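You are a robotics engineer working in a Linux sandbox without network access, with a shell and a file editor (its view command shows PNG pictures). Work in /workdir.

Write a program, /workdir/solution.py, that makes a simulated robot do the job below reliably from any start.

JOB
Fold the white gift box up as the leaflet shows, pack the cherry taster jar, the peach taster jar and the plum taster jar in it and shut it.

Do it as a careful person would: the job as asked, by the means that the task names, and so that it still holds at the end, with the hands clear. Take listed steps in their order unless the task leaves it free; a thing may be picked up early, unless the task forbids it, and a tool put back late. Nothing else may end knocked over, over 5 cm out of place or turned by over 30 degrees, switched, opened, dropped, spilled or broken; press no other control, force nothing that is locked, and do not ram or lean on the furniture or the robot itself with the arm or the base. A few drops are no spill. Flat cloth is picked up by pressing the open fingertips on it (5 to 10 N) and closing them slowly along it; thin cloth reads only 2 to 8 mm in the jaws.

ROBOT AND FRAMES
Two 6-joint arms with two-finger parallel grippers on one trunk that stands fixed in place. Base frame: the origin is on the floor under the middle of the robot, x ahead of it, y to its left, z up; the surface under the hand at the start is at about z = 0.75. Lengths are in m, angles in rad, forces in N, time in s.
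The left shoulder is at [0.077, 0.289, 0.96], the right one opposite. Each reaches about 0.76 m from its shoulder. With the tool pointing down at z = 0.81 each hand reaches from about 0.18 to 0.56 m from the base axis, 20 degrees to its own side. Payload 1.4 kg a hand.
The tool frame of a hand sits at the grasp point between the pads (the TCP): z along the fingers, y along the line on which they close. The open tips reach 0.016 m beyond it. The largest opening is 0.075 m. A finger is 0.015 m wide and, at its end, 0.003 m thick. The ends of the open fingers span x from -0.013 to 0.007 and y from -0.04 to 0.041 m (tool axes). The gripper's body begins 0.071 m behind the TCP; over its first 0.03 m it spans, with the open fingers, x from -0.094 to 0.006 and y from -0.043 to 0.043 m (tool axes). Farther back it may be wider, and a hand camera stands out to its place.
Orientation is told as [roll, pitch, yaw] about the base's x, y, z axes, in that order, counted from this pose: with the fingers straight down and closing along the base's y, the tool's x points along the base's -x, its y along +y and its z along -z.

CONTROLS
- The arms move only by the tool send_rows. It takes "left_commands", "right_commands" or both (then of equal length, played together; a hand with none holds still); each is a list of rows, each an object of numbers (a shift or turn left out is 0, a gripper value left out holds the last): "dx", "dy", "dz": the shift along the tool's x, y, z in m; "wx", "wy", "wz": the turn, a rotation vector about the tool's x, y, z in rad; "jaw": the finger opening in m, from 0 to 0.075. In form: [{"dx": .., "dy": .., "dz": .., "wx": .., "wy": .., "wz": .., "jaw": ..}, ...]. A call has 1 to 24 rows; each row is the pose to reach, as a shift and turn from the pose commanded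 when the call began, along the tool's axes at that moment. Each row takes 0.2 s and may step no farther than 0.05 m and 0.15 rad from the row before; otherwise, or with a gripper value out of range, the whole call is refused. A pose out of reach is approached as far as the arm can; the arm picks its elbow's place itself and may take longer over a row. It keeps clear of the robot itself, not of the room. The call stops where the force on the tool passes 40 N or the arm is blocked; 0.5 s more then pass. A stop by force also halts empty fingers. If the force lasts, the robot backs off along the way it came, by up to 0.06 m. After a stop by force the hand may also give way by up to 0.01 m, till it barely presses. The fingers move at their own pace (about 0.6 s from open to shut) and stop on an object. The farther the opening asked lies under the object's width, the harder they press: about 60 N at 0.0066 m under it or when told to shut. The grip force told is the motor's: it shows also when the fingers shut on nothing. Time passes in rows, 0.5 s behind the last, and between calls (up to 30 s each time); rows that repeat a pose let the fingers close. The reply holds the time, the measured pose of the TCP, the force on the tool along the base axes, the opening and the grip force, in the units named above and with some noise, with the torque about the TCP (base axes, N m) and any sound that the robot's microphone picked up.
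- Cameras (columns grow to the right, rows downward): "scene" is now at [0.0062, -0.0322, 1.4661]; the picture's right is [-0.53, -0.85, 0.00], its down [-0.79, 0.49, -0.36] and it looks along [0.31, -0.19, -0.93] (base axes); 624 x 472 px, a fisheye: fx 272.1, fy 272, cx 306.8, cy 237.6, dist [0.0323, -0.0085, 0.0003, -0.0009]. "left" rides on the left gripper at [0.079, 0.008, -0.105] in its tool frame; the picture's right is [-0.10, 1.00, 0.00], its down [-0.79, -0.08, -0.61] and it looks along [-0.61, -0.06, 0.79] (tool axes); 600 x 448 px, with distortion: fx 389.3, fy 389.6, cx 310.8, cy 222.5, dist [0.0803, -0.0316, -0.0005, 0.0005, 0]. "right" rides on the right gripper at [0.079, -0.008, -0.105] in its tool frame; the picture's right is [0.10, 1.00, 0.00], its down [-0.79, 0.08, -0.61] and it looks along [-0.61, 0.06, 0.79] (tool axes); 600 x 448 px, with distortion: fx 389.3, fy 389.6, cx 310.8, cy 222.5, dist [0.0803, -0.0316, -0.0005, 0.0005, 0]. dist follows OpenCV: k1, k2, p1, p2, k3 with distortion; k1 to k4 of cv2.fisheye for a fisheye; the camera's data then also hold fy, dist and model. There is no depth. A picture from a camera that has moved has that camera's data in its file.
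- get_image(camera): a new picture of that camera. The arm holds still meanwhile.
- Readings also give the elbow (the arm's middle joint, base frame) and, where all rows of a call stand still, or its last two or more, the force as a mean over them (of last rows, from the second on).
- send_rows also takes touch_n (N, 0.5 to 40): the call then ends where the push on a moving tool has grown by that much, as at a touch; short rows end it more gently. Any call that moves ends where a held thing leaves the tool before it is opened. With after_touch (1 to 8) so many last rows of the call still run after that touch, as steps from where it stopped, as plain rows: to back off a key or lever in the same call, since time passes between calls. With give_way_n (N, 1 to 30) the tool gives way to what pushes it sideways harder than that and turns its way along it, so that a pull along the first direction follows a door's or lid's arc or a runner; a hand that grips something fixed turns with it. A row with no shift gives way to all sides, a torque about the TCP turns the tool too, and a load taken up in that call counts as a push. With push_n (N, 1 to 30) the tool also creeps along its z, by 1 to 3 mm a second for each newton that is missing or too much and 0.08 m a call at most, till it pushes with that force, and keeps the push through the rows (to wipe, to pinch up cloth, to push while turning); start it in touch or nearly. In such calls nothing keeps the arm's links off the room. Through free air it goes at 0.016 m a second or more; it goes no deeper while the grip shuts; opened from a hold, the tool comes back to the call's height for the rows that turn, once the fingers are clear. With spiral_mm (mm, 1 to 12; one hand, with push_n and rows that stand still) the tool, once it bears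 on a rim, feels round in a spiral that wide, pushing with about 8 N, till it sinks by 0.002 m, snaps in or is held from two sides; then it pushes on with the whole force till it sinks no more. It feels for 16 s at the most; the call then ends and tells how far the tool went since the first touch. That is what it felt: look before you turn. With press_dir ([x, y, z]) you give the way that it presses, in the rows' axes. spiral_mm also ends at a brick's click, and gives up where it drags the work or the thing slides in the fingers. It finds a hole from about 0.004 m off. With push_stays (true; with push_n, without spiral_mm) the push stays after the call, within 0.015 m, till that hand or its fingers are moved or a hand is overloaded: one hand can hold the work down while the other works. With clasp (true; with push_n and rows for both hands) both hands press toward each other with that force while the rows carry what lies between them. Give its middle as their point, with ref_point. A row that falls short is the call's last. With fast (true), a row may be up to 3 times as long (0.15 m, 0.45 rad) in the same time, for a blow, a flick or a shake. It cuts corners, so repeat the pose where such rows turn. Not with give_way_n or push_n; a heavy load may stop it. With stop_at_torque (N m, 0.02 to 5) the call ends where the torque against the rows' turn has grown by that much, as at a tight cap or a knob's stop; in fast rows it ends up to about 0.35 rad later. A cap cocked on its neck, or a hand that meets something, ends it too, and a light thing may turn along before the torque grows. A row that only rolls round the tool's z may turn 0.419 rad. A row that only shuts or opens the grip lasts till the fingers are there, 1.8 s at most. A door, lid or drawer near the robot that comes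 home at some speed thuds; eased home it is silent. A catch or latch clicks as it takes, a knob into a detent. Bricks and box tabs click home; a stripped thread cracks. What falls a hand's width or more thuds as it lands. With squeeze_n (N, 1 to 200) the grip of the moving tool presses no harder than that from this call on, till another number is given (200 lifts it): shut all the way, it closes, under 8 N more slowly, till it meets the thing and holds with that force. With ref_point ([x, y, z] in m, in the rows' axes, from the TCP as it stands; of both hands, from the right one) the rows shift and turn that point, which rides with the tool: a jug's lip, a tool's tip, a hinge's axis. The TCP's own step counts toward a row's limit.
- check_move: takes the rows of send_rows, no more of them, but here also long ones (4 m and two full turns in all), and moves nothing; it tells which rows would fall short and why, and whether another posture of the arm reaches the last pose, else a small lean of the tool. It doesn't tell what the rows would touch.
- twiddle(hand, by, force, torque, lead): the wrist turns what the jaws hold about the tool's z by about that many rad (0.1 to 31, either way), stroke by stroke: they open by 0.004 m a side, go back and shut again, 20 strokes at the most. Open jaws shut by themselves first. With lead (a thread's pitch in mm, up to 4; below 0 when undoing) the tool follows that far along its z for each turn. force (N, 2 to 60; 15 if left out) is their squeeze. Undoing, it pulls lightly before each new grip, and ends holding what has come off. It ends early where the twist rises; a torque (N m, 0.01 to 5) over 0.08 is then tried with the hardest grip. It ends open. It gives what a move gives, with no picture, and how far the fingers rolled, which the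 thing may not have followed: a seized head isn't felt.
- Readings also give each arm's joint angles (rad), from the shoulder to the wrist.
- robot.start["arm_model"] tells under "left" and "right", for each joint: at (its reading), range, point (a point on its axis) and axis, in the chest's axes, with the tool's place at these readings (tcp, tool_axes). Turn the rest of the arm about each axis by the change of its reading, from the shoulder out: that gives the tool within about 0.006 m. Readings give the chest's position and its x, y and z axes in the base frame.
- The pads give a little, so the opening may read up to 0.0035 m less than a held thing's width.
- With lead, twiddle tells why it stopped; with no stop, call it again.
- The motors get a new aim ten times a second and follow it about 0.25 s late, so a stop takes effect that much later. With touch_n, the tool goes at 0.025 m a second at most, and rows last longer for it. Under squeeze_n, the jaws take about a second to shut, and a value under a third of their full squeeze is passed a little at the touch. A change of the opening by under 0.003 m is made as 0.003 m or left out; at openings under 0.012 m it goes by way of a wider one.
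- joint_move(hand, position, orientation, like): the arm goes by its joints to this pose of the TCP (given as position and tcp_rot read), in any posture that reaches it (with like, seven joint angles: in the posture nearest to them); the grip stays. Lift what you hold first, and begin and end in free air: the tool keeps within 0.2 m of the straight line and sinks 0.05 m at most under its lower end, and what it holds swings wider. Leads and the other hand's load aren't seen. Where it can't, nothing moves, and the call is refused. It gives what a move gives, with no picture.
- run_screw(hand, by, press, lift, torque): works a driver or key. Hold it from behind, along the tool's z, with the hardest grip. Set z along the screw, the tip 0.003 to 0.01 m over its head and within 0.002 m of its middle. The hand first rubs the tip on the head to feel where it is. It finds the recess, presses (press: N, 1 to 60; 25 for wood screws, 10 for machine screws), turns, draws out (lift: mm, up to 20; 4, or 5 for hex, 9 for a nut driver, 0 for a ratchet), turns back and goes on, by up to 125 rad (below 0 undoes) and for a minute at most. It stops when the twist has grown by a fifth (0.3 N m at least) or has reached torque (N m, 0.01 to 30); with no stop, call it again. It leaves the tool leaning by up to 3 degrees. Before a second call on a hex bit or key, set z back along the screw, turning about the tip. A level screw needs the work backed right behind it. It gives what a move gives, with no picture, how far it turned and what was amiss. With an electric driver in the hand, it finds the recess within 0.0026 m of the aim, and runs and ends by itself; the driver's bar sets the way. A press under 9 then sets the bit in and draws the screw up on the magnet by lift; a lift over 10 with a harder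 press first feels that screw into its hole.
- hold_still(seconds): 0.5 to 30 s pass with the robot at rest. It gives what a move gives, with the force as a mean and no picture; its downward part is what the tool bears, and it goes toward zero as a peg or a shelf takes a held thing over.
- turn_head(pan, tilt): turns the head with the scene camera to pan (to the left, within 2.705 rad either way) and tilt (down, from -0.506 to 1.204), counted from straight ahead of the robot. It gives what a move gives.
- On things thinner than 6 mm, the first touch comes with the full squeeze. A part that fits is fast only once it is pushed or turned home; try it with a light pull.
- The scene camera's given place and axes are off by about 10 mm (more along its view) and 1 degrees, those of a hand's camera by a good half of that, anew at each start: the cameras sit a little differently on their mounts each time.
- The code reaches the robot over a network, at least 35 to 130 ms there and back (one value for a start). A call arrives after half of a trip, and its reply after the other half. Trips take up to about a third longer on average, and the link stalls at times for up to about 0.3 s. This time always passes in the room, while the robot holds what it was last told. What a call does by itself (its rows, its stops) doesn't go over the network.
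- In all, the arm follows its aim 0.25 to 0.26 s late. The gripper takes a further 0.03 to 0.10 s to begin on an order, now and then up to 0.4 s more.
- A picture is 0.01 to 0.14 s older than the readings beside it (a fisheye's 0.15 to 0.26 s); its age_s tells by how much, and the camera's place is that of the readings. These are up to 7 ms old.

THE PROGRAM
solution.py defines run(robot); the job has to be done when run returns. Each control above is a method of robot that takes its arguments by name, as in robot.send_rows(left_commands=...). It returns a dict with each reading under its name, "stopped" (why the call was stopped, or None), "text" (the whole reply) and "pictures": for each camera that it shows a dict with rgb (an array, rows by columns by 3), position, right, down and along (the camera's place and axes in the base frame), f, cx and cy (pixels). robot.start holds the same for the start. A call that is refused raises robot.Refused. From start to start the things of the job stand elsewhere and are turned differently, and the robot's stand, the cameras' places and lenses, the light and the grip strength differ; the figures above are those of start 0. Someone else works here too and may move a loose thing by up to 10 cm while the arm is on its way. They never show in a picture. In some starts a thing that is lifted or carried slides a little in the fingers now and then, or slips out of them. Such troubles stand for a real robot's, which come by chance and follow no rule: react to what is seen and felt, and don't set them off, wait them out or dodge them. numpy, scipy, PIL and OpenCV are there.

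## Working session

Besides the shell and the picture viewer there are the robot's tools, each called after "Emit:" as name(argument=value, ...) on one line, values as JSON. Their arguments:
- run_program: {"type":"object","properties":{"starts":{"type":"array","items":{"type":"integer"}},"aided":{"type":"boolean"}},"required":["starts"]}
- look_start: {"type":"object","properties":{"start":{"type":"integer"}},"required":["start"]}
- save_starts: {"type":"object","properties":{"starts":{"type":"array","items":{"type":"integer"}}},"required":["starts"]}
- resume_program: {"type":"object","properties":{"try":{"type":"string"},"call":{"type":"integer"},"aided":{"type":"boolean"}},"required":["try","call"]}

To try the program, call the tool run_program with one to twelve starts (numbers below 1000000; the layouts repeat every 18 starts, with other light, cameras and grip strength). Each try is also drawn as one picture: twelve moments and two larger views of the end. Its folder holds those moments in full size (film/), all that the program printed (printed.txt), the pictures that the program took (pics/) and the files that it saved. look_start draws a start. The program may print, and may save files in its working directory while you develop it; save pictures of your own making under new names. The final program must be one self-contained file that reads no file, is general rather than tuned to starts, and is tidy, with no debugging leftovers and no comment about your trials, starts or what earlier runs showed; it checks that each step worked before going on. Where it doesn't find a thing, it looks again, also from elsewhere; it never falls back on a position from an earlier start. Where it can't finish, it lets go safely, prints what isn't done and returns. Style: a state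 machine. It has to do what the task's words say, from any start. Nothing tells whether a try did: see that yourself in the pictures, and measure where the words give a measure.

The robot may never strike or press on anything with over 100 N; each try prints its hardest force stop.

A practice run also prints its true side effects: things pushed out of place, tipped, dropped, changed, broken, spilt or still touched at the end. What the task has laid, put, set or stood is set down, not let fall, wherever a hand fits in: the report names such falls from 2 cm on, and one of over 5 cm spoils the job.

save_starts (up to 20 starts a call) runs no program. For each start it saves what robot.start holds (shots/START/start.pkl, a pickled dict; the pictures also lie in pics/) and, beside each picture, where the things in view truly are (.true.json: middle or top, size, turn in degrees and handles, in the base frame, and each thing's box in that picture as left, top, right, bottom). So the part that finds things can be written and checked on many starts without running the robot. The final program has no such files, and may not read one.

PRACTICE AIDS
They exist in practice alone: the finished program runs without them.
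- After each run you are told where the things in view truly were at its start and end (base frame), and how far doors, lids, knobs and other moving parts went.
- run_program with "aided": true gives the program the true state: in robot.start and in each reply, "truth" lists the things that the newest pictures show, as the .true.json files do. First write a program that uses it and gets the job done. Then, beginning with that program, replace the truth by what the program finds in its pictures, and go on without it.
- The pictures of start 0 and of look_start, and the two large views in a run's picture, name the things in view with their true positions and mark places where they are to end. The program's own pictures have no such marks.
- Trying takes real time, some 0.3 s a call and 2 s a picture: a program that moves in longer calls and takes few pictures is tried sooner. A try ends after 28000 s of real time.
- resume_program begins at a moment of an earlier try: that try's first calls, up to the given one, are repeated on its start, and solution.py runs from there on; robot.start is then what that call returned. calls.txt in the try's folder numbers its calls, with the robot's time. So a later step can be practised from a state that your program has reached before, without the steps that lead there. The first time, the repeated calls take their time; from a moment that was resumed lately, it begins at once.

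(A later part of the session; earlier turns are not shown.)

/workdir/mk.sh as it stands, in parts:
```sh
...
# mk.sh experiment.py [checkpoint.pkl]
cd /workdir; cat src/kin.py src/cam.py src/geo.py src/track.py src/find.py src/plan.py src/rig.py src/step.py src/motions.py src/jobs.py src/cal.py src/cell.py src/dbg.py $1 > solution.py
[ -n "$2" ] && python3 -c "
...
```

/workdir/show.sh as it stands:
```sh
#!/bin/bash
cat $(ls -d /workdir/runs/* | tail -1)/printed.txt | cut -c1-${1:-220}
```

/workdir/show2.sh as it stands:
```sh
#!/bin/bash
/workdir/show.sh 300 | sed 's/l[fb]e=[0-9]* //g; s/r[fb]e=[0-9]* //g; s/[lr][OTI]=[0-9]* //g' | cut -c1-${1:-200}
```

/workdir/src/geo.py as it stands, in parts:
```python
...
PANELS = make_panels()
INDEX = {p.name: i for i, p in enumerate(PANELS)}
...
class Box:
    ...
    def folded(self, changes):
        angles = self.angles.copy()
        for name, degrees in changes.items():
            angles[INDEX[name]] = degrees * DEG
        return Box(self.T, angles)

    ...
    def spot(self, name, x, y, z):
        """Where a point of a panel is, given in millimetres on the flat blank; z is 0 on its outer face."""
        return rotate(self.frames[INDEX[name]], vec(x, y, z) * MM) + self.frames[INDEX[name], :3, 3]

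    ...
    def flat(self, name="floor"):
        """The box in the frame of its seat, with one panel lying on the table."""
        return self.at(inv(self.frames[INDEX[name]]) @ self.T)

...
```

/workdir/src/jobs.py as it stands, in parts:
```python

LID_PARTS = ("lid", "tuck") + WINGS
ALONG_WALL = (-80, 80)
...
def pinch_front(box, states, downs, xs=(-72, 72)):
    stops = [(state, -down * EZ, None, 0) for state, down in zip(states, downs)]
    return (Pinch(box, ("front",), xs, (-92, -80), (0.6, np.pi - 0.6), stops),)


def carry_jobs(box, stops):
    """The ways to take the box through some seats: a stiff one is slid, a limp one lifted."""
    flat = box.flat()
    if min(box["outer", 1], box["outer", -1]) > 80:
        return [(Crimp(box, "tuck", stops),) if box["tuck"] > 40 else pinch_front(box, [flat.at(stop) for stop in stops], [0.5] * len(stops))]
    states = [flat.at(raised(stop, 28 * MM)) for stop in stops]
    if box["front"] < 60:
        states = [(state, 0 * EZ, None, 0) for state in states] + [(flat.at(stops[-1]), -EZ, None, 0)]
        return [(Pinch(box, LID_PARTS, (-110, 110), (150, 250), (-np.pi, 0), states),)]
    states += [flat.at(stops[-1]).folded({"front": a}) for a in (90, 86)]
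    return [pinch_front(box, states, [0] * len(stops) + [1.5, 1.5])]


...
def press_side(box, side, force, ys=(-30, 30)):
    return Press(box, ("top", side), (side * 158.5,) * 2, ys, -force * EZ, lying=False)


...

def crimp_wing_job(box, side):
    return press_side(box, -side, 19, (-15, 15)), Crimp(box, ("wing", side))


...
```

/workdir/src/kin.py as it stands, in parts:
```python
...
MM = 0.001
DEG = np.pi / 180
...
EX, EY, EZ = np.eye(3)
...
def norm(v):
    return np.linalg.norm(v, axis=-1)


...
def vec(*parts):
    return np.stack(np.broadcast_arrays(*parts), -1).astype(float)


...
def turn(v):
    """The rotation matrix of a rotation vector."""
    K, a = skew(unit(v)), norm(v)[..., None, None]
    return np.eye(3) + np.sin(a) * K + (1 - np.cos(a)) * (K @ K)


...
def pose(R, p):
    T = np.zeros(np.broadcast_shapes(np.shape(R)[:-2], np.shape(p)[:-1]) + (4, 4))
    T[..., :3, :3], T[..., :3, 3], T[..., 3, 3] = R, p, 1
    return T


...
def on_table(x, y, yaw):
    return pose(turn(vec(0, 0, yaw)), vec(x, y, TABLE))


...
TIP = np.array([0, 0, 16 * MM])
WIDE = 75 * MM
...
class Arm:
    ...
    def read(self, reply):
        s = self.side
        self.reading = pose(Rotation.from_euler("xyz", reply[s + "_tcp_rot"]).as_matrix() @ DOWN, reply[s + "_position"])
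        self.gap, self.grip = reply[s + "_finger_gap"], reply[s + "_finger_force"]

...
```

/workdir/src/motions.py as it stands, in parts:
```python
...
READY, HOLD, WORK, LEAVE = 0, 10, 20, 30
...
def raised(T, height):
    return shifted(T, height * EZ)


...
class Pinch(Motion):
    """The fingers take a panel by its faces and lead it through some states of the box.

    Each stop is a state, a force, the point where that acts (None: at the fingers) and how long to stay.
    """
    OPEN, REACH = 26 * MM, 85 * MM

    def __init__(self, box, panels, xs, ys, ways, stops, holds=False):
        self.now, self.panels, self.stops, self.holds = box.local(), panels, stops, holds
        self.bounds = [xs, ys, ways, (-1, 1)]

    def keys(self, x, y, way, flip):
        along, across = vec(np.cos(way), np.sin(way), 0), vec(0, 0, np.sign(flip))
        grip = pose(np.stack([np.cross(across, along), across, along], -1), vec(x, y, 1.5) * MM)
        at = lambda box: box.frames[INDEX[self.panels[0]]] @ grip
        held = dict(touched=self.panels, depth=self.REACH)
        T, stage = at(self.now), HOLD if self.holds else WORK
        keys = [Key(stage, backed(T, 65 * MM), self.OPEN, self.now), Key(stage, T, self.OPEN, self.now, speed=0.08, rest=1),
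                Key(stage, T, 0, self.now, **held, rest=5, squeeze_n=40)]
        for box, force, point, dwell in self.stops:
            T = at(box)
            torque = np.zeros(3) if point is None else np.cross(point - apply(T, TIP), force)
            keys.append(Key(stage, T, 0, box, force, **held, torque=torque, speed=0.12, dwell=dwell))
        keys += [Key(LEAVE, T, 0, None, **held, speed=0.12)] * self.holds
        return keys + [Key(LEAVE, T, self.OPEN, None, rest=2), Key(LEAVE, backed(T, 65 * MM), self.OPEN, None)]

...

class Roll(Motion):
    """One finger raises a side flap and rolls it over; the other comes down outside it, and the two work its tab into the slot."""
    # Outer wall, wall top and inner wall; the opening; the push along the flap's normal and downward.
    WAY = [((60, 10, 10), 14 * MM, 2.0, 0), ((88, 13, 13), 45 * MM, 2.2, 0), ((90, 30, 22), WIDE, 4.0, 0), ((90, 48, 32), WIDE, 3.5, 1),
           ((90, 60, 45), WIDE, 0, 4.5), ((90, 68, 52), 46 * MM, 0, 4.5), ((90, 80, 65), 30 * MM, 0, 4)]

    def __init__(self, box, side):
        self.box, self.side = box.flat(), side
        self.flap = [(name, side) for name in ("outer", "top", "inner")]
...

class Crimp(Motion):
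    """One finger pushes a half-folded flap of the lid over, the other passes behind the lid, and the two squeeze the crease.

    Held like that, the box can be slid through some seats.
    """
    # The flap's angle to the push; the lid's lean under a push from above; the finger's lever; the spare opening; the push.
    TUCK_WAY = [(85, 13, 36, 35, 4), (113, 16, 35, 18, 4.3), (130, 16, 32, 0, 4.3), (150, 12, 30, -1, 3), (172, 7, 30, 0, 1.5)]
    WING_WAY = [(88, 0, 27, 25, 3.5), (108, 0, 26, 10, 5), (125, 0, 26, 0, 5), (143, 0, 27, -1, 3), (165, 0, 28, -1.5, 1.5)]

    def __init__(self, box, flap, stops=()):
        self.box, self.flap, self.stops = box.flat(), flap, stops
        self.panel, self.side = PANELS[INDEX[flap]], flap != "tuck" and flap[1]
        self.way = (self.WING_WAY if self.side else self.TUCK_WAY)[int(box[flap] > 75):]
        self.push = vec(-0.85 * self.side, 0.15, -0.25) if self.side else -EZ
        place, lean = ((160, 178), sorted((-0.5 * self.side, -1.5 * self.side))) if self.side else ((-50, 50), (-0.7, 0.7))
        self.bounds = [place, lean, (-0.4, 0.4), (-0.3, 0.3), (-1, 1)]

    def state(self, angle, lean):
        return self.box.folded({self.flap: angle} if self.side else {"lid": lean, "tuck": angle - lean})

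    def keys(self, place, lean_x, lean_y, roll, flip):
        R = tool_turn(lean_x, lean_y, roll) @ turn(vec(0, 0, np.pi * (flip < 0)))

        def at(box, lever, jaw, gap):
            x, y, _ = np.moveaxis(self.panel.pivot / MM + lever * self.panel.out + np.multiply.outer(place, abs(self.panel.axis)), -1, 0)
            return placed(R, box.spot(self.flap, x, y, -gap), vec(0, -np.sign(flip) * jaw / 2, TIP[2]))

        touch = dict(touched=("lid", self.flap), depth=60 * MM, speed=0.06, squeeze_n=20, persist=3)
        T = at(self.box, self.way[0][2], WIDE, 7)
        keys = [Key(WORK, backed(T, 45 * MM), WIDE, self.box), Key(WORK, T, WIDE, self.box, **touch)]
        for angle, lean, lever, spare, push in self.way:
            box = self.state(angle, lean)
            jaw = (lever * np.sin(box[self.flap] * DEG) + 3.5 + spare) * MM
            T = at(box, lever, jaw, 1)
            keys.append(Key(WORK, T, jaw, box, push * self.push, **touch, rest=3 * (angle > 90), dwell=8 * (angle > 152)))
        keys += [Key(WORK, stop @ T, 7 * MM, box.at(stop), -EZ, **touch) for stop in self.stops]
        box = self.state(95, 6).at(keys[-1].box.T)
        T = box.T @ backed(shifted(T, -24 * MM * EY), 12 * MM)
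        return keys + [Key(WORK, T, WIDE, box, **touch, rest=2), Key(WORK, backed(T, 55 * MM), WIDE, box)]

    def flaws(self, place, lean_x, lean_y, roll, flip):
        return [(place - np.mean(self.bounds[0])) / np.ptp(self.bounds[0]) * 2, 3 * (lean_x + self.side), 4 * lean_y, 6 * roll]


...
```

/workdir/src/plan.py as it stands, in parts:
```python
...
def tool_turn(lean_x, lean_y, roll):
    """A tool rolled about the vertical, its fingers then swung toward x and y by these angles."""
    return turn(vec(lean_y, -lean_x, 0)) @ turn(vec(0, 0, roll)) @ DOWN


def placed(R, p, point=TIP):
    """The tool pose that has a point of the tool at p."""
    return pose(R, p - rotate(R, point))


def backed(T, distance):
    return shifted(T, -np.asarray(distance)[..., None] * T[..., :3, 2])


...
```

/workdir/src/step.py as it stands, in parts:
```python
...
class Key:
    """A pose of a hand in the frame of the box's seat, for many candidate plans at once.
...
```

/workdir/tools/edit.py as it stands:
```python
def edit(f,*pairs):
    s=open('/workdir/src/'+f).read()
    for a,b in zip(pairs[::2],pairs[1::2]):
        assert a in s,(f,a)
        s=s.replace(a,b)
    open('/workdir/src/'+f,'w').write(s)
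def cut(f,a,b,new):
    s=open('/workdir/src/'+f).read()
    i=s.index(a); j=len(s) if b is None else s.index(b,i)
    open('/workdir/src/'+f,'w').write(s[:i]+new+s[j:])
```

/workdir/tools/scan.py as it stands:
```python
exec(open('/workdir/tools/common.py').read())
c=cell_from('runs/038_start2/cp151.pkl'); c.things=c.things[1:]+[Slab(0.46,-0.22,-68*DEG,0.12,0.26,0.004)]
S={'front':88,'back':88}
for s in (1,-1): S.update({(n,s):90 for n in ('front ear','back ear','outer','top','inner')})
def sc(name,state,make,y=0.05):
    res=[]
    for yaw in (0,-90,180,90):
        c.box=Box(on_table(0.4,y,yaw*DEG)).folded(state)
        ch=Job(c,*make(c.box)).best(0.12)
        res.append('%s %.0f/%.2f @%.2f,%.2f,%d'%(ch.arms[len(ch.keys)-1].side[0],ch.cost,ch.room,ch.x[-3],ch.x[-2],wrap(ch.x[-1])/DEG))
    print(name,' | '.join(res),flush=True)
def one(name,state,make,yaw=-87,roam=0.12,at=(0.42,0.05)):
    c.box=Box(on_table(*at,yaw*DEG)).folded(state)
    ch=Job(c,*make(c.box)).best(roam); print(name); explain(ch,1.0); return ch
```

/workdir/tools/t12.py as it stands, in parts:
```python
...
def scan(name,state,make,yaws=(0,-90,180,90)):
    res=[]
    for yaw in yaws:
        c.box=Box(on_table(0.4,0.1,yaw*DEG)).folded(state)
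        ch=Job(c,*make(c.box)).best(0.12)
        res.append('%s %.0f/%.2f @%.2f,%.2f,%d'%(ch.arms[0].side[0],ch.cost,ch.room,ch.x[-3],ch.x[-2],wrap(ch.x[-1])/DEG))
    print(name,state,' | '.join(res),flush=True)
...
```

Emit:
resume_program(try="067_start2", call=614, aided=true)

```text
start 2: the program ran to its end; ended at 1649 s after 73 calls; force stops 0; side effects: none; picture: runs/069_start2/film.png
truly, at the start (base frame, m): white gift box middle [0.389, 0.171, 0.751], turned -64.0 degrees; cherry taster jar middle [0.385, -0.25, 0.773], turned -68.0 degrees; white gift box inside top [0.393, 0.173, 0.753], turned -64.0 degrees; peach taster jar middle [0.459, -0.22, 0.773], turned -68.0 degrees; plum taster jar middle [0.533, -0.189, 0.773], turned -68.0 degrees; white gift box front wall middle [0.315, 0.136, 0.751], turned to 0.0 degrees (shut 90.0, open 0.0); white gift box right front ear middle [0.365, 0.035, 0.751], turned to -0.0 degrees (shut 90.0, open 0.0); white gift box left front ear middle [0.267, 0.238, 0.751], turned to -0.0 degrees (shut 90.0, open 0.0); white gift box right outer wall middle [0.443, 0.06, 0.751], turned to -0.0 degrees (shut 90.0, open 0.0); white gift box left outer wall middle [0.335, 0.283, 0.751], turned to -0.0 degrees (shut 90.0, open 0.0); white gift box back wall middle [0.463, 0.207, 0.751], turned to -0.0 degrees (shut 90.0, open 0.0); white gift box right wall top middle [0.458, 0.029, 0.751], turned to -0.0 degrees (shut 90.0, open 0.0); white gift box left wall top middle [0.32, 0.313, 0.751], turned to -0.0 degrees (shut 90.0, open 0.0); white gift box right back ear middle [0.51, 0.105, 0.751], turned to 0.0 degrees (shut 90.0, open 0.0); white gift box right inner wall middle [0.472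, 0.0, 0.751], turned to -0.0 degrees (shut 90.0, open 0.0); white gift box left back ear middle [0.412, 0.308, 0.751], turned to 0.0 degrees (shut 90.0, open 0.0)
truly, at the end (base frame, m): white gift box middle [0.367, 0.035, 0.751], turned -107.0 degrees; cherry taster jar middle [0.385, -0.25, 0.773], turned -68.0 degrees; peach taster jar middle [0.459, -0.22, 0.773], turned -68.0 degrees; plum taster jar middle [0.533, -0.189, 0.773], turned -68.0 degrees; white gift box tuck flap middle [0.325, 0.048, 0.829], turned to 105.8 degrees (shut 90.0, open 0.0); white gift box lid middle [0.372, 0.034, 0.834], turned to 63.1 degrees (shut 90.0, open 0.0); white gift box left wall top middle [0.393, 0.122, 0.812], turned to 94.3 degrees (shut 90.0, open 0.0); white gift box left lid wing middle [0.385, 0.112, 0.814], turned to 99.5 degrees (shut 90.0, open 0.0); white gift box right lid wing middle [0.339, -0.04, 0.814], turned to 95.9 degrees (shut 90.0, open 0.0); white gift box front wall middle [0.317, 0.051, 0.782], turned to 89.4 degrees (shut 90.0, open 0.0); white gift box right wall top middle [0.34, -0.051, 0.812], turned to 93.8 degrees (shut 90.0, open 0.0); white gift box left outer wall middle [0.394, 0.125, 0.782], turned to 89.6 degrees (shut 90.0, open 0.0); white gift box left inner wall middle [0.392, 0.118, 0.782], turned to 85.0 degrees (shut 90.0, open 0.0); white gift box right inner wall middle [0.342, -0.047, 0.782], turned to 85.5 degrees (shut 90.0, open 0.0); white gift box right outer wall middle [0.339, -0.054, 0.782], turned to 89.6 degrees (shut 90.0, open 0.0); white gift box back wall middle [0.415, 0.021, 0.782], turned to 91.2 degrees (shut 90.0, open 0.0)
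truly, parts that move: white gift box front wall turns from 90 (shut) to 0 (open) degrees: 0 at the start, 0 to 90.4 on the way, 89.4 at the end; white gift box right front ear turns from 90 (shut) to 0 (open) degrees: -0 at the start, -0 to 89.5 on the way, 89.4 at the end; white gift box left front ear turns from 90 (shut) to 0 (open) degrees: -0 at the start, -0 to 89.5 on the way, 89.4 at the end; white gift box right outer wall turns from 90 (shut) to 0 (open) degrees: -0 at the start, -0 to 90.4 on the way, 89.6 at the end; white gift box left outer wall turns from 90 (shut) to 0 (open) degrees: -0 at the start, -0 to 90.3 on the way, 89.6 at the end; white gift box back wall turns from 90 (shut) to 0 (open) degrees: -0 at the start, -0 to 91.3 on the way, 91.2 at the end; white gift box right wall top turns from 90 (shut) to 0 (open) degrees: -0 at the start, -0 to 93.8 on the way, 93.8 at the end; white gift box left wall top turns from 90 (shut) to 0 (open) degrees: -0 at the start, -0 to 94.8 on the way, 94.3 at the end
 
1596 key 4 r 62,43,116 F -3,-1,-1 g18 | TK=103 lO=90 lT=94 lI=85 lW=100 rbe=90 rO=90 rT=94 rI=86 rW=148 (372 31 y-104 t3) 
1606 key 5 r 55,53,123 F -2,-2,-1 g10 | L=-7 TK=103 lO=90 lT=94 lI=85 lW=100 rbe=89 rO=90 rT=94 rI=86 rW=161 (372 32 y-104 t6) 
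1607 key 6 r 66,20,119 F 1,0,0 g75 | TK=103 lO=90 lT=94 lI=85 lW=100 rbe=89 rO=90 rT=94 rI=86 rW=96 (371 32 y-104 t5) 
1609 key 7 r 118,26,136 F 1,0,1 g75 | B=90 lO=90 lT=94 lI=85 lW=100 rbe=89 rO=90 rT=94 rI=86 rW=96 (371 32 y-104 t5) 
1611 key 4 l -93,12,101 F -1,0,1 g0 | TK=103 lO=90 lT=94 lI=85 lW=100 rbe=89 rO=90 rT=94 rI=86 rW=96 (371 34 y-105 t0) 
look 669: F=90 B=90 TK=104 rfe=89 rbe=89 rW=96 rO=90 rT=94 rI=86 lfe=89 lbe=89 lW=100 lO=90 lT=95 lI=85 box(0.362 0.031 0.750 y-105 t0) share 0.76 off [ 0.  -0.2  0.4 -1.3  0.7 -0.1]
shut 2s
  r cost 0.8 room 1.58 flaws 0.8 seat 0.0
  x 0.25 16 24 -0.68 -0.13 -0.85 0.36 0.03 -1.83
1626 key 1 r 1,47,152 F -1,0,0 g32 | F=90 B=90 TK=103 lbe=89 lT=94 lI=85 lW=100 rO=90 rT=94 rI=86 rW=96 (371 34 y-105 t0) 
1628 key 2 r 2,25,145 F 0,0,-4 g25 | F=90 B=91 L=11 TK=116 lT=94 lI=85 lW=100 rfe=90 rO=90 rT=94 rI=86 rW=96 (370 34 y-105 t0) 
1630 key 3 r 2,3,134 F 0,0,-5 g25 | F=90 B=91 L=26 TK=116 lT=94 lI=85 lW=100 rfe=90 rO=90 rT=94 rI=86 rW=96 (370 34 y-105 t0) 
1631 key 4 r 3,-16,115 F 0,0,-4 g25 | F=90 B=91 L=45 TK=116 lT=94 lI=85 lW=100 rfe=90 rO=90 rT=94 rI=86 rW=96 (370 34 y-105 t0) 
1633 key 5 r 2,-27,97 F 0,0,-3 g27 | F=90 B=91 L=60 TK=111 lfe=90 lT=94 lW=100 rfe=90 rO=90 rT=94 rI=86 rW=96 (376 33 y-105 t0) 
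1635 key 6 r 2,-31,81 F 0,0,-2 g27 | F=90 B=91 L=71 TK=104 lfe=90 lT=94 lW=100 rfe=90 rO=90 rT=94 rI=86 rW=96 (376 33 y-105 t0) 
1636 key 7 r 4,-50,73 F 0,-1,-3 g66 | F=90 B=91 L=72 TK=103 lfe=90 lT=94 lW=100 rfe=90 rO=90 rT=94 rI=86 rW=96 (369 33 y-107 t0) 
1637 key 8 r 3,-57,49 F 0,-1,-7 g66 | F=89 L=92 TK=102 lfe=89 lT=94 lI=85 lW=100 rfe=89 rO=90 rT=94 rI=86 rW=96 (369 32 y-107 t0) 
1639 key 9 r 4,-56,47 F 0,-1,-15 g66 | F=89 L=92 TK=102 lfe=89 lT=94 lI=85 lW=100 rfe=89 rO=90 rT=94 rI=86 rW=96 (369 32 y-107 t0) 
1641 key 10 r 3,-52,59 F 0,-1,0 g66 | F=89 L=85 TK=102 lfe=89 lT=94 lI=85 lW=100 rfe=89 rO=90 rT=94 rI=86 rW=96 (369 33 y-107 t0) 
1642 key 11 r 3,-53,112 F 0,-1,2 g66 | F=89 B=91 L=63 TK=106 lfe=89 lT=94 lW=100 rfe=89 rO=90 rT=94 rI=86 rW=96 (367 35 y-107 t0) 
look 687: F=90 B=92 L=62 TK=106 rfe=89 rbe=89 rW=96 rO=89 rT=94 rI=85 lfe=89 lbe=89 lW=100 lO=90 lT=94 lI=85 box(0.359 0.031 0.749 y-107 t0) share 0.80 off [-0.1  0.   0.1 -0.6 -0.6 -0.6]
```

```bash
cd /workdir; ./show2.sh 150
```

```text
crimp wing 3s
  r cost 27.7 room 0.20 flaws 10.6 seat 0.0; 0.2 lag 0.2; 0.1 box(h0) 0.8 b9; 0.2 box(h0) 0.8 b9; 0.3 box(h0) 0.8 b9
  x 158 -15 -0.35 -0.29 0.04 163 1.27 -0.02 -0.03 -0.87 0.39 0.04 -1.59
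  r cost 8.9 room 1.45 flaws 8.5 seat 0.1
  x 158 -15 -0.08 0.48 -2.97 169 0.99 0.01 -0.00 -0.69 0.36 0.03 -1.90
  l cost 0.1 room 1.58 flaws 0.1 seat 0.0
  x -3.38 0.08 0.06 -0.00 0.55 0.39 0.04 -1.59
1500 key 1 l -2,37,160 F 0,1,-1 g75 | F=90 B=91 L=7 TK=103 lW=78 rW=83 (398 44 y-90 t0) 
1502 key 2 l -5,11,132 F 0,0,1 g54 | F=90 B=91 L=4 TK=109 lW=78 rW=83 (387 44 y-90 t1) 
1503 key 3 l -4,9,130 F 0,0,-1 g51 | F=90 B=91 L=5 TK=117 lW=78 rW=83 (369 43 y-90 t7) 
1505 key 4 l -3,17,129 F 0,1,-2 g51 | F=90 B=91 L=5 TK=119 lW=78 rW=83 (371 41 y-90 t10) 
1516 key 5 l -3,32,129 F 0,1,-1 g51 | F=90 B=90 L=5 TK=123 lW=78 rW=83 (374 41 y-90 t13) 
1517 key 8 l 19,12,130 F 0,0,-1 g51 | F=90 B=90 L=5 TK=118 lW=78 rW=83 (373 32 y-107 t7) 
1519 key 9 l 10,-15,140 F 0,0,0 g75 | F=90 B=90 L=5 TK=103 lW=78 rW=83 (373 31 y-104 t0) 
1520 key 10 l 7,-17,193 F 0,0,1 g75 | F=90 B=90 L=5 TK=103 lW=78 rW=83 (373 31 y-104 t0) 
look 632: F=91 B=90 L=6 TK=103 rW=83 lW=78 box(0.365 0.030 0.750 y-105 t1) share 0.73 off [ 0.  -0.6 -0.1 -0.7  2.1 -0.1]
crimp wing 2s
  r cost 8.9 room 1.31 flaws 8.6 seat 0.0
  x 158 -15 -0.05 0.47 -2.99 169 1.00 -0.01 -0.00 -0.68 0.36 0.03 -1.83
1538 key 1 r 87,-16,71 F 0,1,-2 g0 | F=90 B=90 L=5 TK=103 lW=78 rW=83 (373 31 y-104 t0) 
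1540 key 2 r 91,-22,61 F 0,0,-17 g0 | F=90 B=90 L=5 TK=103 rW=83 (373 31 y-104 t0) 
1545 key 1 l -94,57,113 F 0,1,0 g75 | F=90 L=5 TK=103 lW=78 rW=82 (373 31 y-104 t0) 
1546 key 2 l -69,35,111 F 0,0,1 g51 | F=90 L=5 TK=103 lW=112 rW=82 (373 31 y-104 t0) 
1548 key 3 l -61,32,112 F 0,0,1 g30 | F=90 L=6 TK=103 lW=127 rW=82 (373 31 y-104 t0) 
1549 key 4 l -59,37,114 F 0,-1,0 g17 | F=90 L=7 TK=103 lW=148 rW=82 (372 31 y-104 t1) 
1559 key 5 l -55,41,117 F 1,0,0 g9 | F=90 L=6 TK=103 lW=168 rW=82 (372 31 y-104 t2) 
1561 key 6 l -63,15,123 F -2,0,0 g75 | F=90 L=6 TK=103 lW=100 rW=82 (372 31 y-104 t1) 
1562 key 7 l -108,15,156 F -2,0,0 g75 | F=90 B=90 L=6 TK=103 lW=100 rW=82 (372 31 y-104 t0) 
1564 key 4 r 92,-32,97 F 0,0,1 g0 | F=90 L=6 TK=103 lW=100 rW=82 (372 31 y-104 t0) 
look 651: F=91 B=90 L=6 TK=103 rW=82 lW=99 box(0.363 0.028 0.750 y-104 t0) share 0.73 off [ 0.1 -0.2  0.4 -0.9 -0.2  0.2]
crimp wing 3s
  l cost 13.7 room 0.52 flaws 7.6 seat 0.0; 1.1 obst 0.5 b58; 1.4 box(h1) 0.6 b10; 1.5 box(h1) 0.8 b10
  x -158 15 0.19 -0.01 3.24 171 -1.27 -0.22 -0.29 -0.60 0.36 0.03 -1.82
1582 key 1 l -89,14,71 F 0,1,-1 g0 | F=90 B=90 L=6 TK=103 lW=100 rW=82 (372 31 y-104 t0) 
1585 key 2 l -93,8,58 F -1,2,-16 g0 | F=90 B=90 L=6 TK=103 lW=100 rW=82 (372 31 y-104 t0) 
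1590 key 1 r 92,55,106 F 0,0,0 g73 | B=90 L=6 lW=100 rW=82 (372 31 y-104 t0) 
1593 key 2 r 72,41,111 F -1,0,-1 g40 | L=4 TK=103 lW=100 rW=115 (372 31 y-104 t0) 
1594 key 3 r 65,39,113 F -2,0,0 g25 | L=5 TK=103 lW=100 rW=137 (372 31 y-104 t1) 
1596 key 4 r 62,43,116 F -3,-1,-1 g18 | TK=103 lW=100 rW=148 (372 31 y-104 t3) 
1606 key 5 r 55,53,123 F -2,-2,-1 g10 | L=-7 TK=103 lW=100 rW=161 (372 32 y-104 t6) 
1607 key 6 r 66,20,119 F 1,0,0 g75 | TK=103 lW=100 rW=96 (371 32 y-104 t5) 
1609 key 7 r 118,26,136 F 1,0,1 g75 | B=90 lW=100 rW=96 (371 32 y-104 t5) 
1611 key 4 l -93,12,101 F -1,0,1 g0 | TK=103 lW=100 rW=96 (371 34 y-105 t0) 
look 669: F=90 B=90 TK=104 rW=96 lW=100 box(0.362 0.031 0.750 y-105 t0) share 0.76 off [ 0.  -0.2  0.4 -1.3  0.7 -0.1]
shut 2s
  r cost 0.8 room 1.58 flaws 0.8 seat 0.0
  x 0.25 16 24 -0.68 -0.13 -0.85 0.36 0.03 -1.83
1626 key 1 r 1,47,152 F -1,0,0 g32 | F=90 B=90 TK=103 lW=100 rW=96 (371 34 y-105 t0) 
1628 key 2 r 2,25,145 F 0,0,-4 g25 | F=90 B=91 L=11 TK=116 lW=100 rW=96 (370 34 y-105 t0) 
1630 key 3 r 2,3,134 F 0,0,-5 g25 | F=90 B=91 L=26 TK=116 lW=100 rW=96 (370 34 y-105 t0) 
1631 key 4 r 3,-16,115 F 0,0,-4 g25 | F=90 B=91 L=45 TK=116 lW=100 rW=96 (370 34 y-105 t0) 
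1633 key 5 r 2,-27,97 F 0,0,-3 g27 | F=90 B=91 L=60 TK=111 lW=100 rW=96 (376 33 y-105 t0) 
1635 key 6 r 2,-31,81 F 0,0,-2 g27 | F=90 B=91 L=71 TK=104 lW=100 rW=96 (376 33 y-105 t0) 
1636 key 7 r 4,-50,73 F 0,-1,-3 g66 | F=90 B=91 L=72 TK=103 lW=100 rW=96 (369 33 y-107 t0) 
1637 key 8 r 3,-57,49 F 0,-1,-7 g66 | F=89 L=92 TK=102 lW=100 rW=96 (369 32 y-107 t0) 
1639 key 9 r 4,-56,47 F 0,-1,-15 g66 | F=89 L=92 TK=102 lW=100 rW=96 (369 32 y-107 t0) 
1641 key 10 r 3,-52,59 F 0,-1,0 g66 | F=89 L=85 TK=102 lW=100 rW=96 (369 33 y-107 t0) 
1642 key 11 r 3,-53,112 F 0,-1,2 g66 | F=89 B=91 L=63 TK=106 lW=100 rW=96 (367 35 y-107 t0) 
look 687: F=90 B=92 L=62 TK=106 rW=96 lW=100 box(0.359 0.031 0.749 y-107 t0) share 0.80 off [-0.1  0.   0.1 -0.6 -0.6 -0.6]
```

```bash
cd /workdir; sed 's/ [lr][fb]e=[-0-9]*//g; s/ [lr][OTI]=[-0-9]*//g' runs/065_start2/printed.txt | cut -c1-130 | head -30; cat > /tmp/t1.py <<'E'
exec(open('/workdir/tools/scan.py').read())
VERBOSE=1
for tk,w,L in ((39,67,7),(70,67,7),(70,95,7),(74,95,55)):
    st={**S,'lid':L,'tuck':tk,('wing',1):w,('wing',-1):w}
    for at,yaw in (((0.45,0),-90),((0.37,0.05),-115)):
        def mk(b):
            stops=[on_table(*(t*np.array([0,-0.03])),t*0.2) for t in (0,0.5,1)]
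            return pinch_front(b,[b.flat().at(s) for s in stops],[0.5]*3)
        one('front tk%d w%d L%d %s'%(tk,w,L,yaw),st,mk,yaw,0,at)
E
OMP_NUM_THREADS=1 python3 /tmp/t1.py
```

```text
crimp tuck 1s
  l cost 0.8 room 1.55 flaws 0.8 seat 0.0
  x -6.84 0.18 0.17 -0.00 0.68 0.39 0.01 -1.74
1304 key 1 l -8,58,196 F 0,0,0 g74 | F=90 B=91 L=6 TK=39 lW=68 rW=67 (399 14 y-99 t0) 
1305 key 2 l -8,29,169 F 0,0,-3 g74 | F=90 B=91 L=18 TK=62 lW=68 rW=67 (399 14 y-99 t0) 
1307 key 3 l -8,19,153 F 0,0,-4 g56 | F=90 B=91 L=18 TK=91 lW=69 rW=67 (399 14 y-99 t0) 
1309 key 4 l -8,11,143 F 0,1,-5 g34 | F=90 B=91 L=18 TK=108 lW=70 rW=67 (399 14 y-99 t0) 
1313 key 5 l -9,20,141 F 1,2,-5 g21 | F=90 B=91 L=13 TK=127 lW=68 rW=67 (398 14 y-99 t0) 
1326 key 6 l -9,35,143 F 1,2,-5 g12 | F=90 B=91 L=10 TK=147 lW=68 rW=67 (403 14 y-99 t0) 
1328 key 7 l -10,11,142 F 0,0,0 g75 | F=90 B=91 L=7 TK=87 lW=68 rW=67 (403 14 y-99 t0) 
1329 key 8 l -18,1,194 F 0,0,1 g75 | F=90 B=91 L=7 TK=87 lW=68 rW=67 (403 14 y-99 t0) 
look 549: F=91 B=91 L=7 TK=87 rW=66 lW=68 box(0.395 0.012 0.749 y-100 t0) share 0.76 off [-0.2 -0.2 -0.1 -0.1  1.3 -0.7]
crimp wings 2s
  r cost 1.5 room 1.49 flaws 1.5 seat 0.0
  x 168 -0.91 -0.21 0.14 0.29 168 1.00 0.00 0.00 -0.56 0.40 0.01 -1.74
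1346 key 1 l -105,50,112 F 1,1,0 g75 | B=91 L=7 TK=87 lW=68 rW=67 (403 14 y-99 t0) 
1347 key 2 l -82,43,113 F 1,0,0 g75 | B=91 L=7 TK=86 lW=68 rW=67 (363 21 y-98 t0) 
1349 key 3 l -65,34,115 F 1,1,0 g54 | B=91 L=7 TK=86 lW=68 rW=67 (358 20 y-97 t0) 
1350 key 4 l -57,28,115 F 0,0,0 g33 | B=91 L=7 TK=86 lW=68 rW=67 (358 20 y-97 t0) 
1352 key 5 l -53,32,118 F 1,1,0 g18 | B=91 L=7 TK=86 lW=68 rW=67 (358 20 y-97 t0) 
1362 key 6 l -51,40,120 F 1,0,0 g8 | B=91 L=7 TK=86 lW=68 rW=67 (358 20 y-97 t0) 
1364 key 7 l -61,17,122 F -1,0,0 g75 | B=91 L=8 TK=86 lW=68 rW=67 (338 21 y-97 t0) 
1365 key 8 l -108,14,152 F 0,0,0 g75 | B=91 L=8 TK=86 lW=68 rW=67 (337 21 y-98 t0) 
look 565: F=91 B=91 L=8 TK=86 rW=68 lW=68 box(0.328 0.019 0.749 y-98 t0) share 0.76 off [ 0.  -0.3  0.7 -1.2  1.7 -0.6]
front tk39 w67 L7 -90
  l cost 102291.9 room -34.67 flaws 0.2 seat 0.0; 0.7 lee -34.7; 0 own; 0.0 box(h0) -1.2 b26; 0.1 box(h0) -3.7 b17; 0.2 box(h0) -3.6 b17
  x -20 -80 0.60 -0.85 0.45 0.00 -1.57
front tk39 w67 L7 -115
  r cost 100817.8 room -31.35 flaws 0.2 seat 0.0; 0.7 lee -31.4; 0.1 obst -1.2 b61; 0.1 box(h0) -3.7 b39; 0.2 box(h0) -3.6 b39
  x 72 -80 2.54 0.21 0.37 0.05 -2.01
front tk70 w67 L7 -90
  l cost 102291.8 room -34.66 flaws 0.2 seat 0.0; 0.7 lee -34.7; 0 own; 0.0 box(h0) -0.8 b30; 0.1 box(h0) -3.7 b17; 0.2 box(h0) -3.6 b17
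  x -18 -80 0.60 -0.70 0.45 0.00 -1.57
front tk70 w67 L7 -115
  r cost 100817.8 room -31.35 flaws 0.2 seat 0.0; 0.7 lee -31.4; 0.1 obst -1.2 b61; 0.1 box(h0) -3.7 b39; 0.2 box(h0) -3.6 b39
  x 72 -80 2.54 0.72 0.37 0.05 -2.01
front tk70 w95 L7 -90
  l cost 102291.3 room -34.66 flaws 0.2 seat 0.0; 0.7 lee -34.7; 0 own; 0.0 box(h0) -0.8 b30; 0.1 box(h0) -3.7 b17; 0.2 box(h0) -3.6 b17
  x -18 -80 0.60 -0.73 0.45 0.00 -1.57
front tk70 w95 L7 -115
  r cost 100817.8 room -31.35 flaws 0.2 seat 0.0; 0.7 lee -31.4; 0.1 obst -1.2 b61; 0.1 box(h0) -3.7 b39; 0.2 box(h0) -3.6 b39
  x 72 -80 2.54 0.31 0.37 0.05 -2.01
front tk74 w95 L55 -90
  l cost 102335.8 room -34.81 flaws 0.2 seat 0.0; 0.7 lee -34.8; 0.0 box(h0) -1.0 b24; 0.1 box(h0) -3.7 b17; 0.2 box(h0) -3.6 b17
  x -36 -80 0.60 -0.72 0.45 0.00 -1.57
front tk74 w95 L55 -115
  r cost 100817.8 room -31.35 flaws 0.2 seat 0.0; 0.7 lee -31.4; 0.1 obst -1.2 b61; 0.1 box(h0) -3.7 b39; 0.2 box(h0) -3.6 b39
  x 72 -80 2.54 0.10 0.37 0.05 -2.01
```

```bash
cd /workdir; python3 - <<'E'
exec(open('tools/edit.py').read())
cut('motions.py','class Crimp(Motion):','LID_PARTS =','''class Crimp(Motion):
    """One finger pushes a half-folded flap of the lid over, the other passes behind the lid, and the two squeeze the crease."""
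    # The lid's lean and the flap's angle; the finger's lever; the spare opening; the push.
    TUCK_WAY = [(13, 72, 39, 33, 4), (17, 98, 39, 18, 4.5), (17, 118, 37, 0, 5)]
    WING_WAY = [(7, 88, 27, 25, 3.5), (7, 108, 26, 10, 5), (7, 125, 26, 0, 5), (7, 143, 27, -1, 3)]

    def __init__(self, box, flap, most=None):
        self.box, self.flap = box.flat(), flap
        self.panel, self.side = PANELS[INDEX[flap]], flap != "tuck" and flap[1]
        self.way = (self.WING_WAY + [(7, most, 28, -1.5, 1.5)] if self.side else self.TUCK_WAY)[int(box[flap] > 75):]
        self.push = vec(-0.85 * self.side, 0.15, -0.25) if self.side else -EZ
        place, lean = ((160, 178), sorted((-0.5 * self.side, -1.5 * self.side))) if self.side else ((-45, 45), (-0.7, 0.7))
        self.bounds = [place, lean, (-0.4, 0.4), (-0.3, 0.3), (-1, 1)]

    def keys(self, place, lean_x, lean_y, roll, flip):
        R = tool_turn(lean_x, lean_y, roll) @ turn(vec(0, 0, np.pi * (flip < 0)))

        def at(box, lever, jaw, gap):
            x, y, _ = np.moveaxis(self.panel.pivot / MM + lever * self.panel.out + np.multiply.outer(place, abs(self.panel.axis)), -1, 0)
            return placed(R, box.spot(self.flap, x, y, -gap), vec(0, -np.sign(flip) * jaw / 2, TIP[2]))

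        touch = dict(touched=("lid", self.flap), depth=60 * MM, speed=0.06, squeeze_n=20, persist=3)
        T = at(self.box, self.way[0][2], WIDE, 7)
        keys = [Key(WORK, backed(T, 45 * MM), WIDE, self.box), Key(WORK, T, WIDE, self.box, **touch)]
        for step in self.way:
            lid, angle, lever, spare, push = step
            box, jaw = self.box.folded({"lid": lid, self.flap: angle}), (lever * np.sin(angle * DEG) + 3.5 + spare) * MM
            T = at(box, lever, jaw, 1)
            keys.append(Key(WORK, T, jaw, box, push * self.push, **touch, rest=3 * (angle > 90), dwell=8 * (step is self.way[-1])))
        box = self.box.folded({self.flap: 0.6 * angle})
        T = at(box, lever, WIDE, 9)
        return keys + [Key(WORK, T, WIDE, box, **touch, rest=2), Key(WORK, backed(T, 55 * MM), WIDE, box)]

    def flaws(self, place, lean_x, lean_y, roll, flip):
        return [(place - np.mean(self.bounds[0])) / np.ptp(self.bounds[0]) * 2, 3 * (lean_x + self.side), 4 * lean_y, 6 * roll]


class Shut(Motion):
    """The fingers squeeze the tuck toward the lid, lead it in behind the front wall and let it go; one of them pushes the lid down."""
    # Lid and tuck; for the fingers on the tuck and on the lid, the distance from the ridge and from the card; the push forward and down.
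    WAY = [(13, 88, (41, 1), (4, 22), 0, 3), (18, 108, (41, 1), (22, 9), 0.3, 4.3), (23, 120, (40, 0), (33, 0), 0.5, 4.5),
           (38, 121, (40, 0), (35, 0), 0.5, 4.5), (52, 121, (40, 0), (36, 0), 0.3, 4), (62, 120, (39, 0), (36, 0), 0, 4),
           (70, 104, (22, 4), (36, 1), 0, 4.5), (78, 96, (8, 20), (36, 1), 0, 6), (90, 90, (3, 24), (36, 1), 0, 11)]

    def __init__(self, box):
        self.box, self.tucked = box.flat(), box["lid"] > 58 and box["lid"] + box["tuck"] > 160
        self.bounds = [(-40, 40), (-0.9, 0.9), (-0.9, 0.9), (-1, 1)]

    def keys(self, x, first_lean, last_lean, flip):
        def at(box, front, back, t):
            behind = box.spot("lid", x, 211.4 - back[0], -back[1])
            across = box.spot("tuck", x, 211.4 + front[0], -front[1]) - behind
            jaw, slope = np.minimum(norm(across), WIDE), np.arctan2(-across[..., 2], -across[..., 1])
            R = turn(vec(slope, 0, 0)) @ tool_turn(first_lean + t * (last_lean - first_lean), 0, 0) @ turn(vec(0, 0, np.pi * (flip < 0)))
            return placed(R, behind + across / 2), jaw

        def state(lid, tuck):
            wings = {("wing", s): max(self.box["wing", s], min(45 + lid, 88)) for s in (1, -1)}
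            return self.box.folded({"lid": max(lid, self.box["lid"]), "tuck": tuck, **wings})

        touch = dict(touched=("lid", "tuck"), depth=45 * MM, speed=0.06, squeeze_n=25, persist=3)
        T, jaw = at(self.box, (0, 20), (36, 8), 1) if self.tucked else at(self.box, (40, 7), (-18, 30), 0)
        keys = [Key(WORK, backed(T, 45 * MM), jaw, self.box), Key(WORK, T, jaw, self.box, **touch)]
        for i, (lid, tuck, front, back, ahead, down) in list(enumerate(self.WAY))[7 * self.tucked:]:
            box = state(lid, tuck)
            T, jaw = at(box, front, back, min(i / 5, 1))
            keys.append(Key(WORK, T, jaw, box, vec(0, -ahead, -down), **touch, rest=3 * (i in (1, 2, 5)), dwell=15 * (lid == 90)))
        return keys + [Key(WORK, raised(T, 4 * MM), jaw, box, **touch), Key(WORK, raised(T, 60 * MM), jaw, box)]

    def flaws(self, x, first_lean, last_lean, flip):
        return [x / 20, 2 * first_lean, 2 * last_lean, 2 * (first_lean - last_lean)]


''')
edit('jobs.py','''[(Crimp(box, "tuck", stops),) if box["tuck"] > 40 else pinch_front(box, [flat.at(stop) for stop in stops], [0.5] * len(stops))]''',
'''[pinch_front(box, [flat.at(stop) for stop in stops], [0.5] * len(stops)), pinch_side(box, stops, 1), pinch_side(box, stops, -1)]''',
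'''def carry_jobs''','''def pinch_side(box, stops, side):
    stops = [(box.flat().at(stop), -0.5 * EZ, None, 0) for stop in stops]
    return (SidePinch(box, side, stops),)


def carry_jobs''',
'''def crimp_wing_job(box, side):
    return press_side(box, -side, 19, (-15, 15)), Crimp(box, ("wing", side))''','''def crimp_wing_job(box, side):
    return press_side(box, -side, 19, (-15, 15)), Crimp(box, ("wing", side), 159 if box["wing", side] < 72 else 165)''')
edit('motions.py','''class Roll(Motion):''','''class SidePinch(Pinch):
    """The fingers take a finished side wall from above."""
    OPEN, MIDDLE, THICK = 30 * MM, 4.7, 9 * MM

    def __init__(self, box, side, stops):
        panels = tuple((name, side) for name in ("outer", "top", "inner", "front ear", "back ear"))
        super().__init__(box, panels, sorted((side * 128, side * 144)), (-32, 10), np.pi * (side > 0) + np.array([-1, 1]), stops)


class Roll(Motion):''',
'''    OPEN, REACH = 26 * MM, 85 * MM
''','''    OPEN, MIDDLE, THICK, REACH = 26 * MM, 1.5, 0, 85 * MM
''','vec(x, y, 1.5) * MM','vec(x, y, self.MIDDLE) * MM',
'held = dict(touched=self.panels, depth=self.REACH)','held = dict(touched=self.panels, depth=self.REACH, gap=self.THICK)')
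E
cat > /tmp/t1.py <<'E'
exec(open('/workdir/tools/scan.py').read())
VERBOSE=1
stops=[pose(turn(t*0.2*EZ),t*np.array([0,-0.03,0])) for t in (0,0.5,1)]
for tk,w,L in ((39,67,7),(70,67,7),(70,95,7),(74,95,55)):
    st={**S,'lid':L,'tuck':tk,('wing',1):w,('wing',-1):w}
    for at,yaw in (((0.45,0),-90),((0.37,0.05),-115)):
        for i in range(3):
            one('%d tk%d w%d L%d %s'%(i,tk,w,L,yaw),st,lambda b:carry_jobs(b,stops)[i],yaw,0,at)
st={**S,'lid':7,'tuck':70,('wing',1):95,('wing',-1):95}
for at,yaw in (((0.45,0),-90),((0.37,0.05),-115),((0.38,0.0),-90)):
    one('shut',st,shut_job,yaw,0,at)
    one('shut2',{**st,'lid':70,'tuck':100},shut_job,yaw,0,at)
E
OMP_NUM_THREADS=1 python3 /tmp/t1.py | grep -v '^  x' | paste - - | cut -c1-170
```

```text
0 tk39 w67 L7 -90	  l cost 2.3 room 1.07 flaws 0.0 seat 0.0Traceback (most recent call last):
  File "<stdin>", line 2, in <module>
  File "<string>", line 9, in cut
ValueError: substring not found
Traceback (most recent call last):
  File "/tmp/t1.py", line 8, in <module>
    one('%d tk%d w%d L%d %s'%(i,tk,w,L,yaw),st,lambda b:carry_jobs(b,stops)[i],yaw,0,at)
    ~~~^^^^^^^^^^^^^^^^^^^^^^^^^^^^^^^^^^^^^^^^^^^^^^^^^^^^^^^^^^^^^^^^^^^^^^^^^^^^^^^^^
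  File "<string>", line 14, in one
  File "/tmp/t1.py", line 8, in <lambda>
    one('%d tk%d w%d L%d %s'%(i,tk,w,L,yaw),st,lambda b:carry_jobs(b,stops)[i],yaw,0,at)
                                                        ~~~~~~~~~~~~~~~~~~~^^^
IndexError: list index out of range
```

```bash
ls -t /tmp/bash_jobs.$UID/ | head -3; ls /tmp/bash_jobs.$UID/$(ls -t /tmp/bash_jobs.$UID/ | sed -n 2p)
```

```text
f602c9706657
f602c9706657
```

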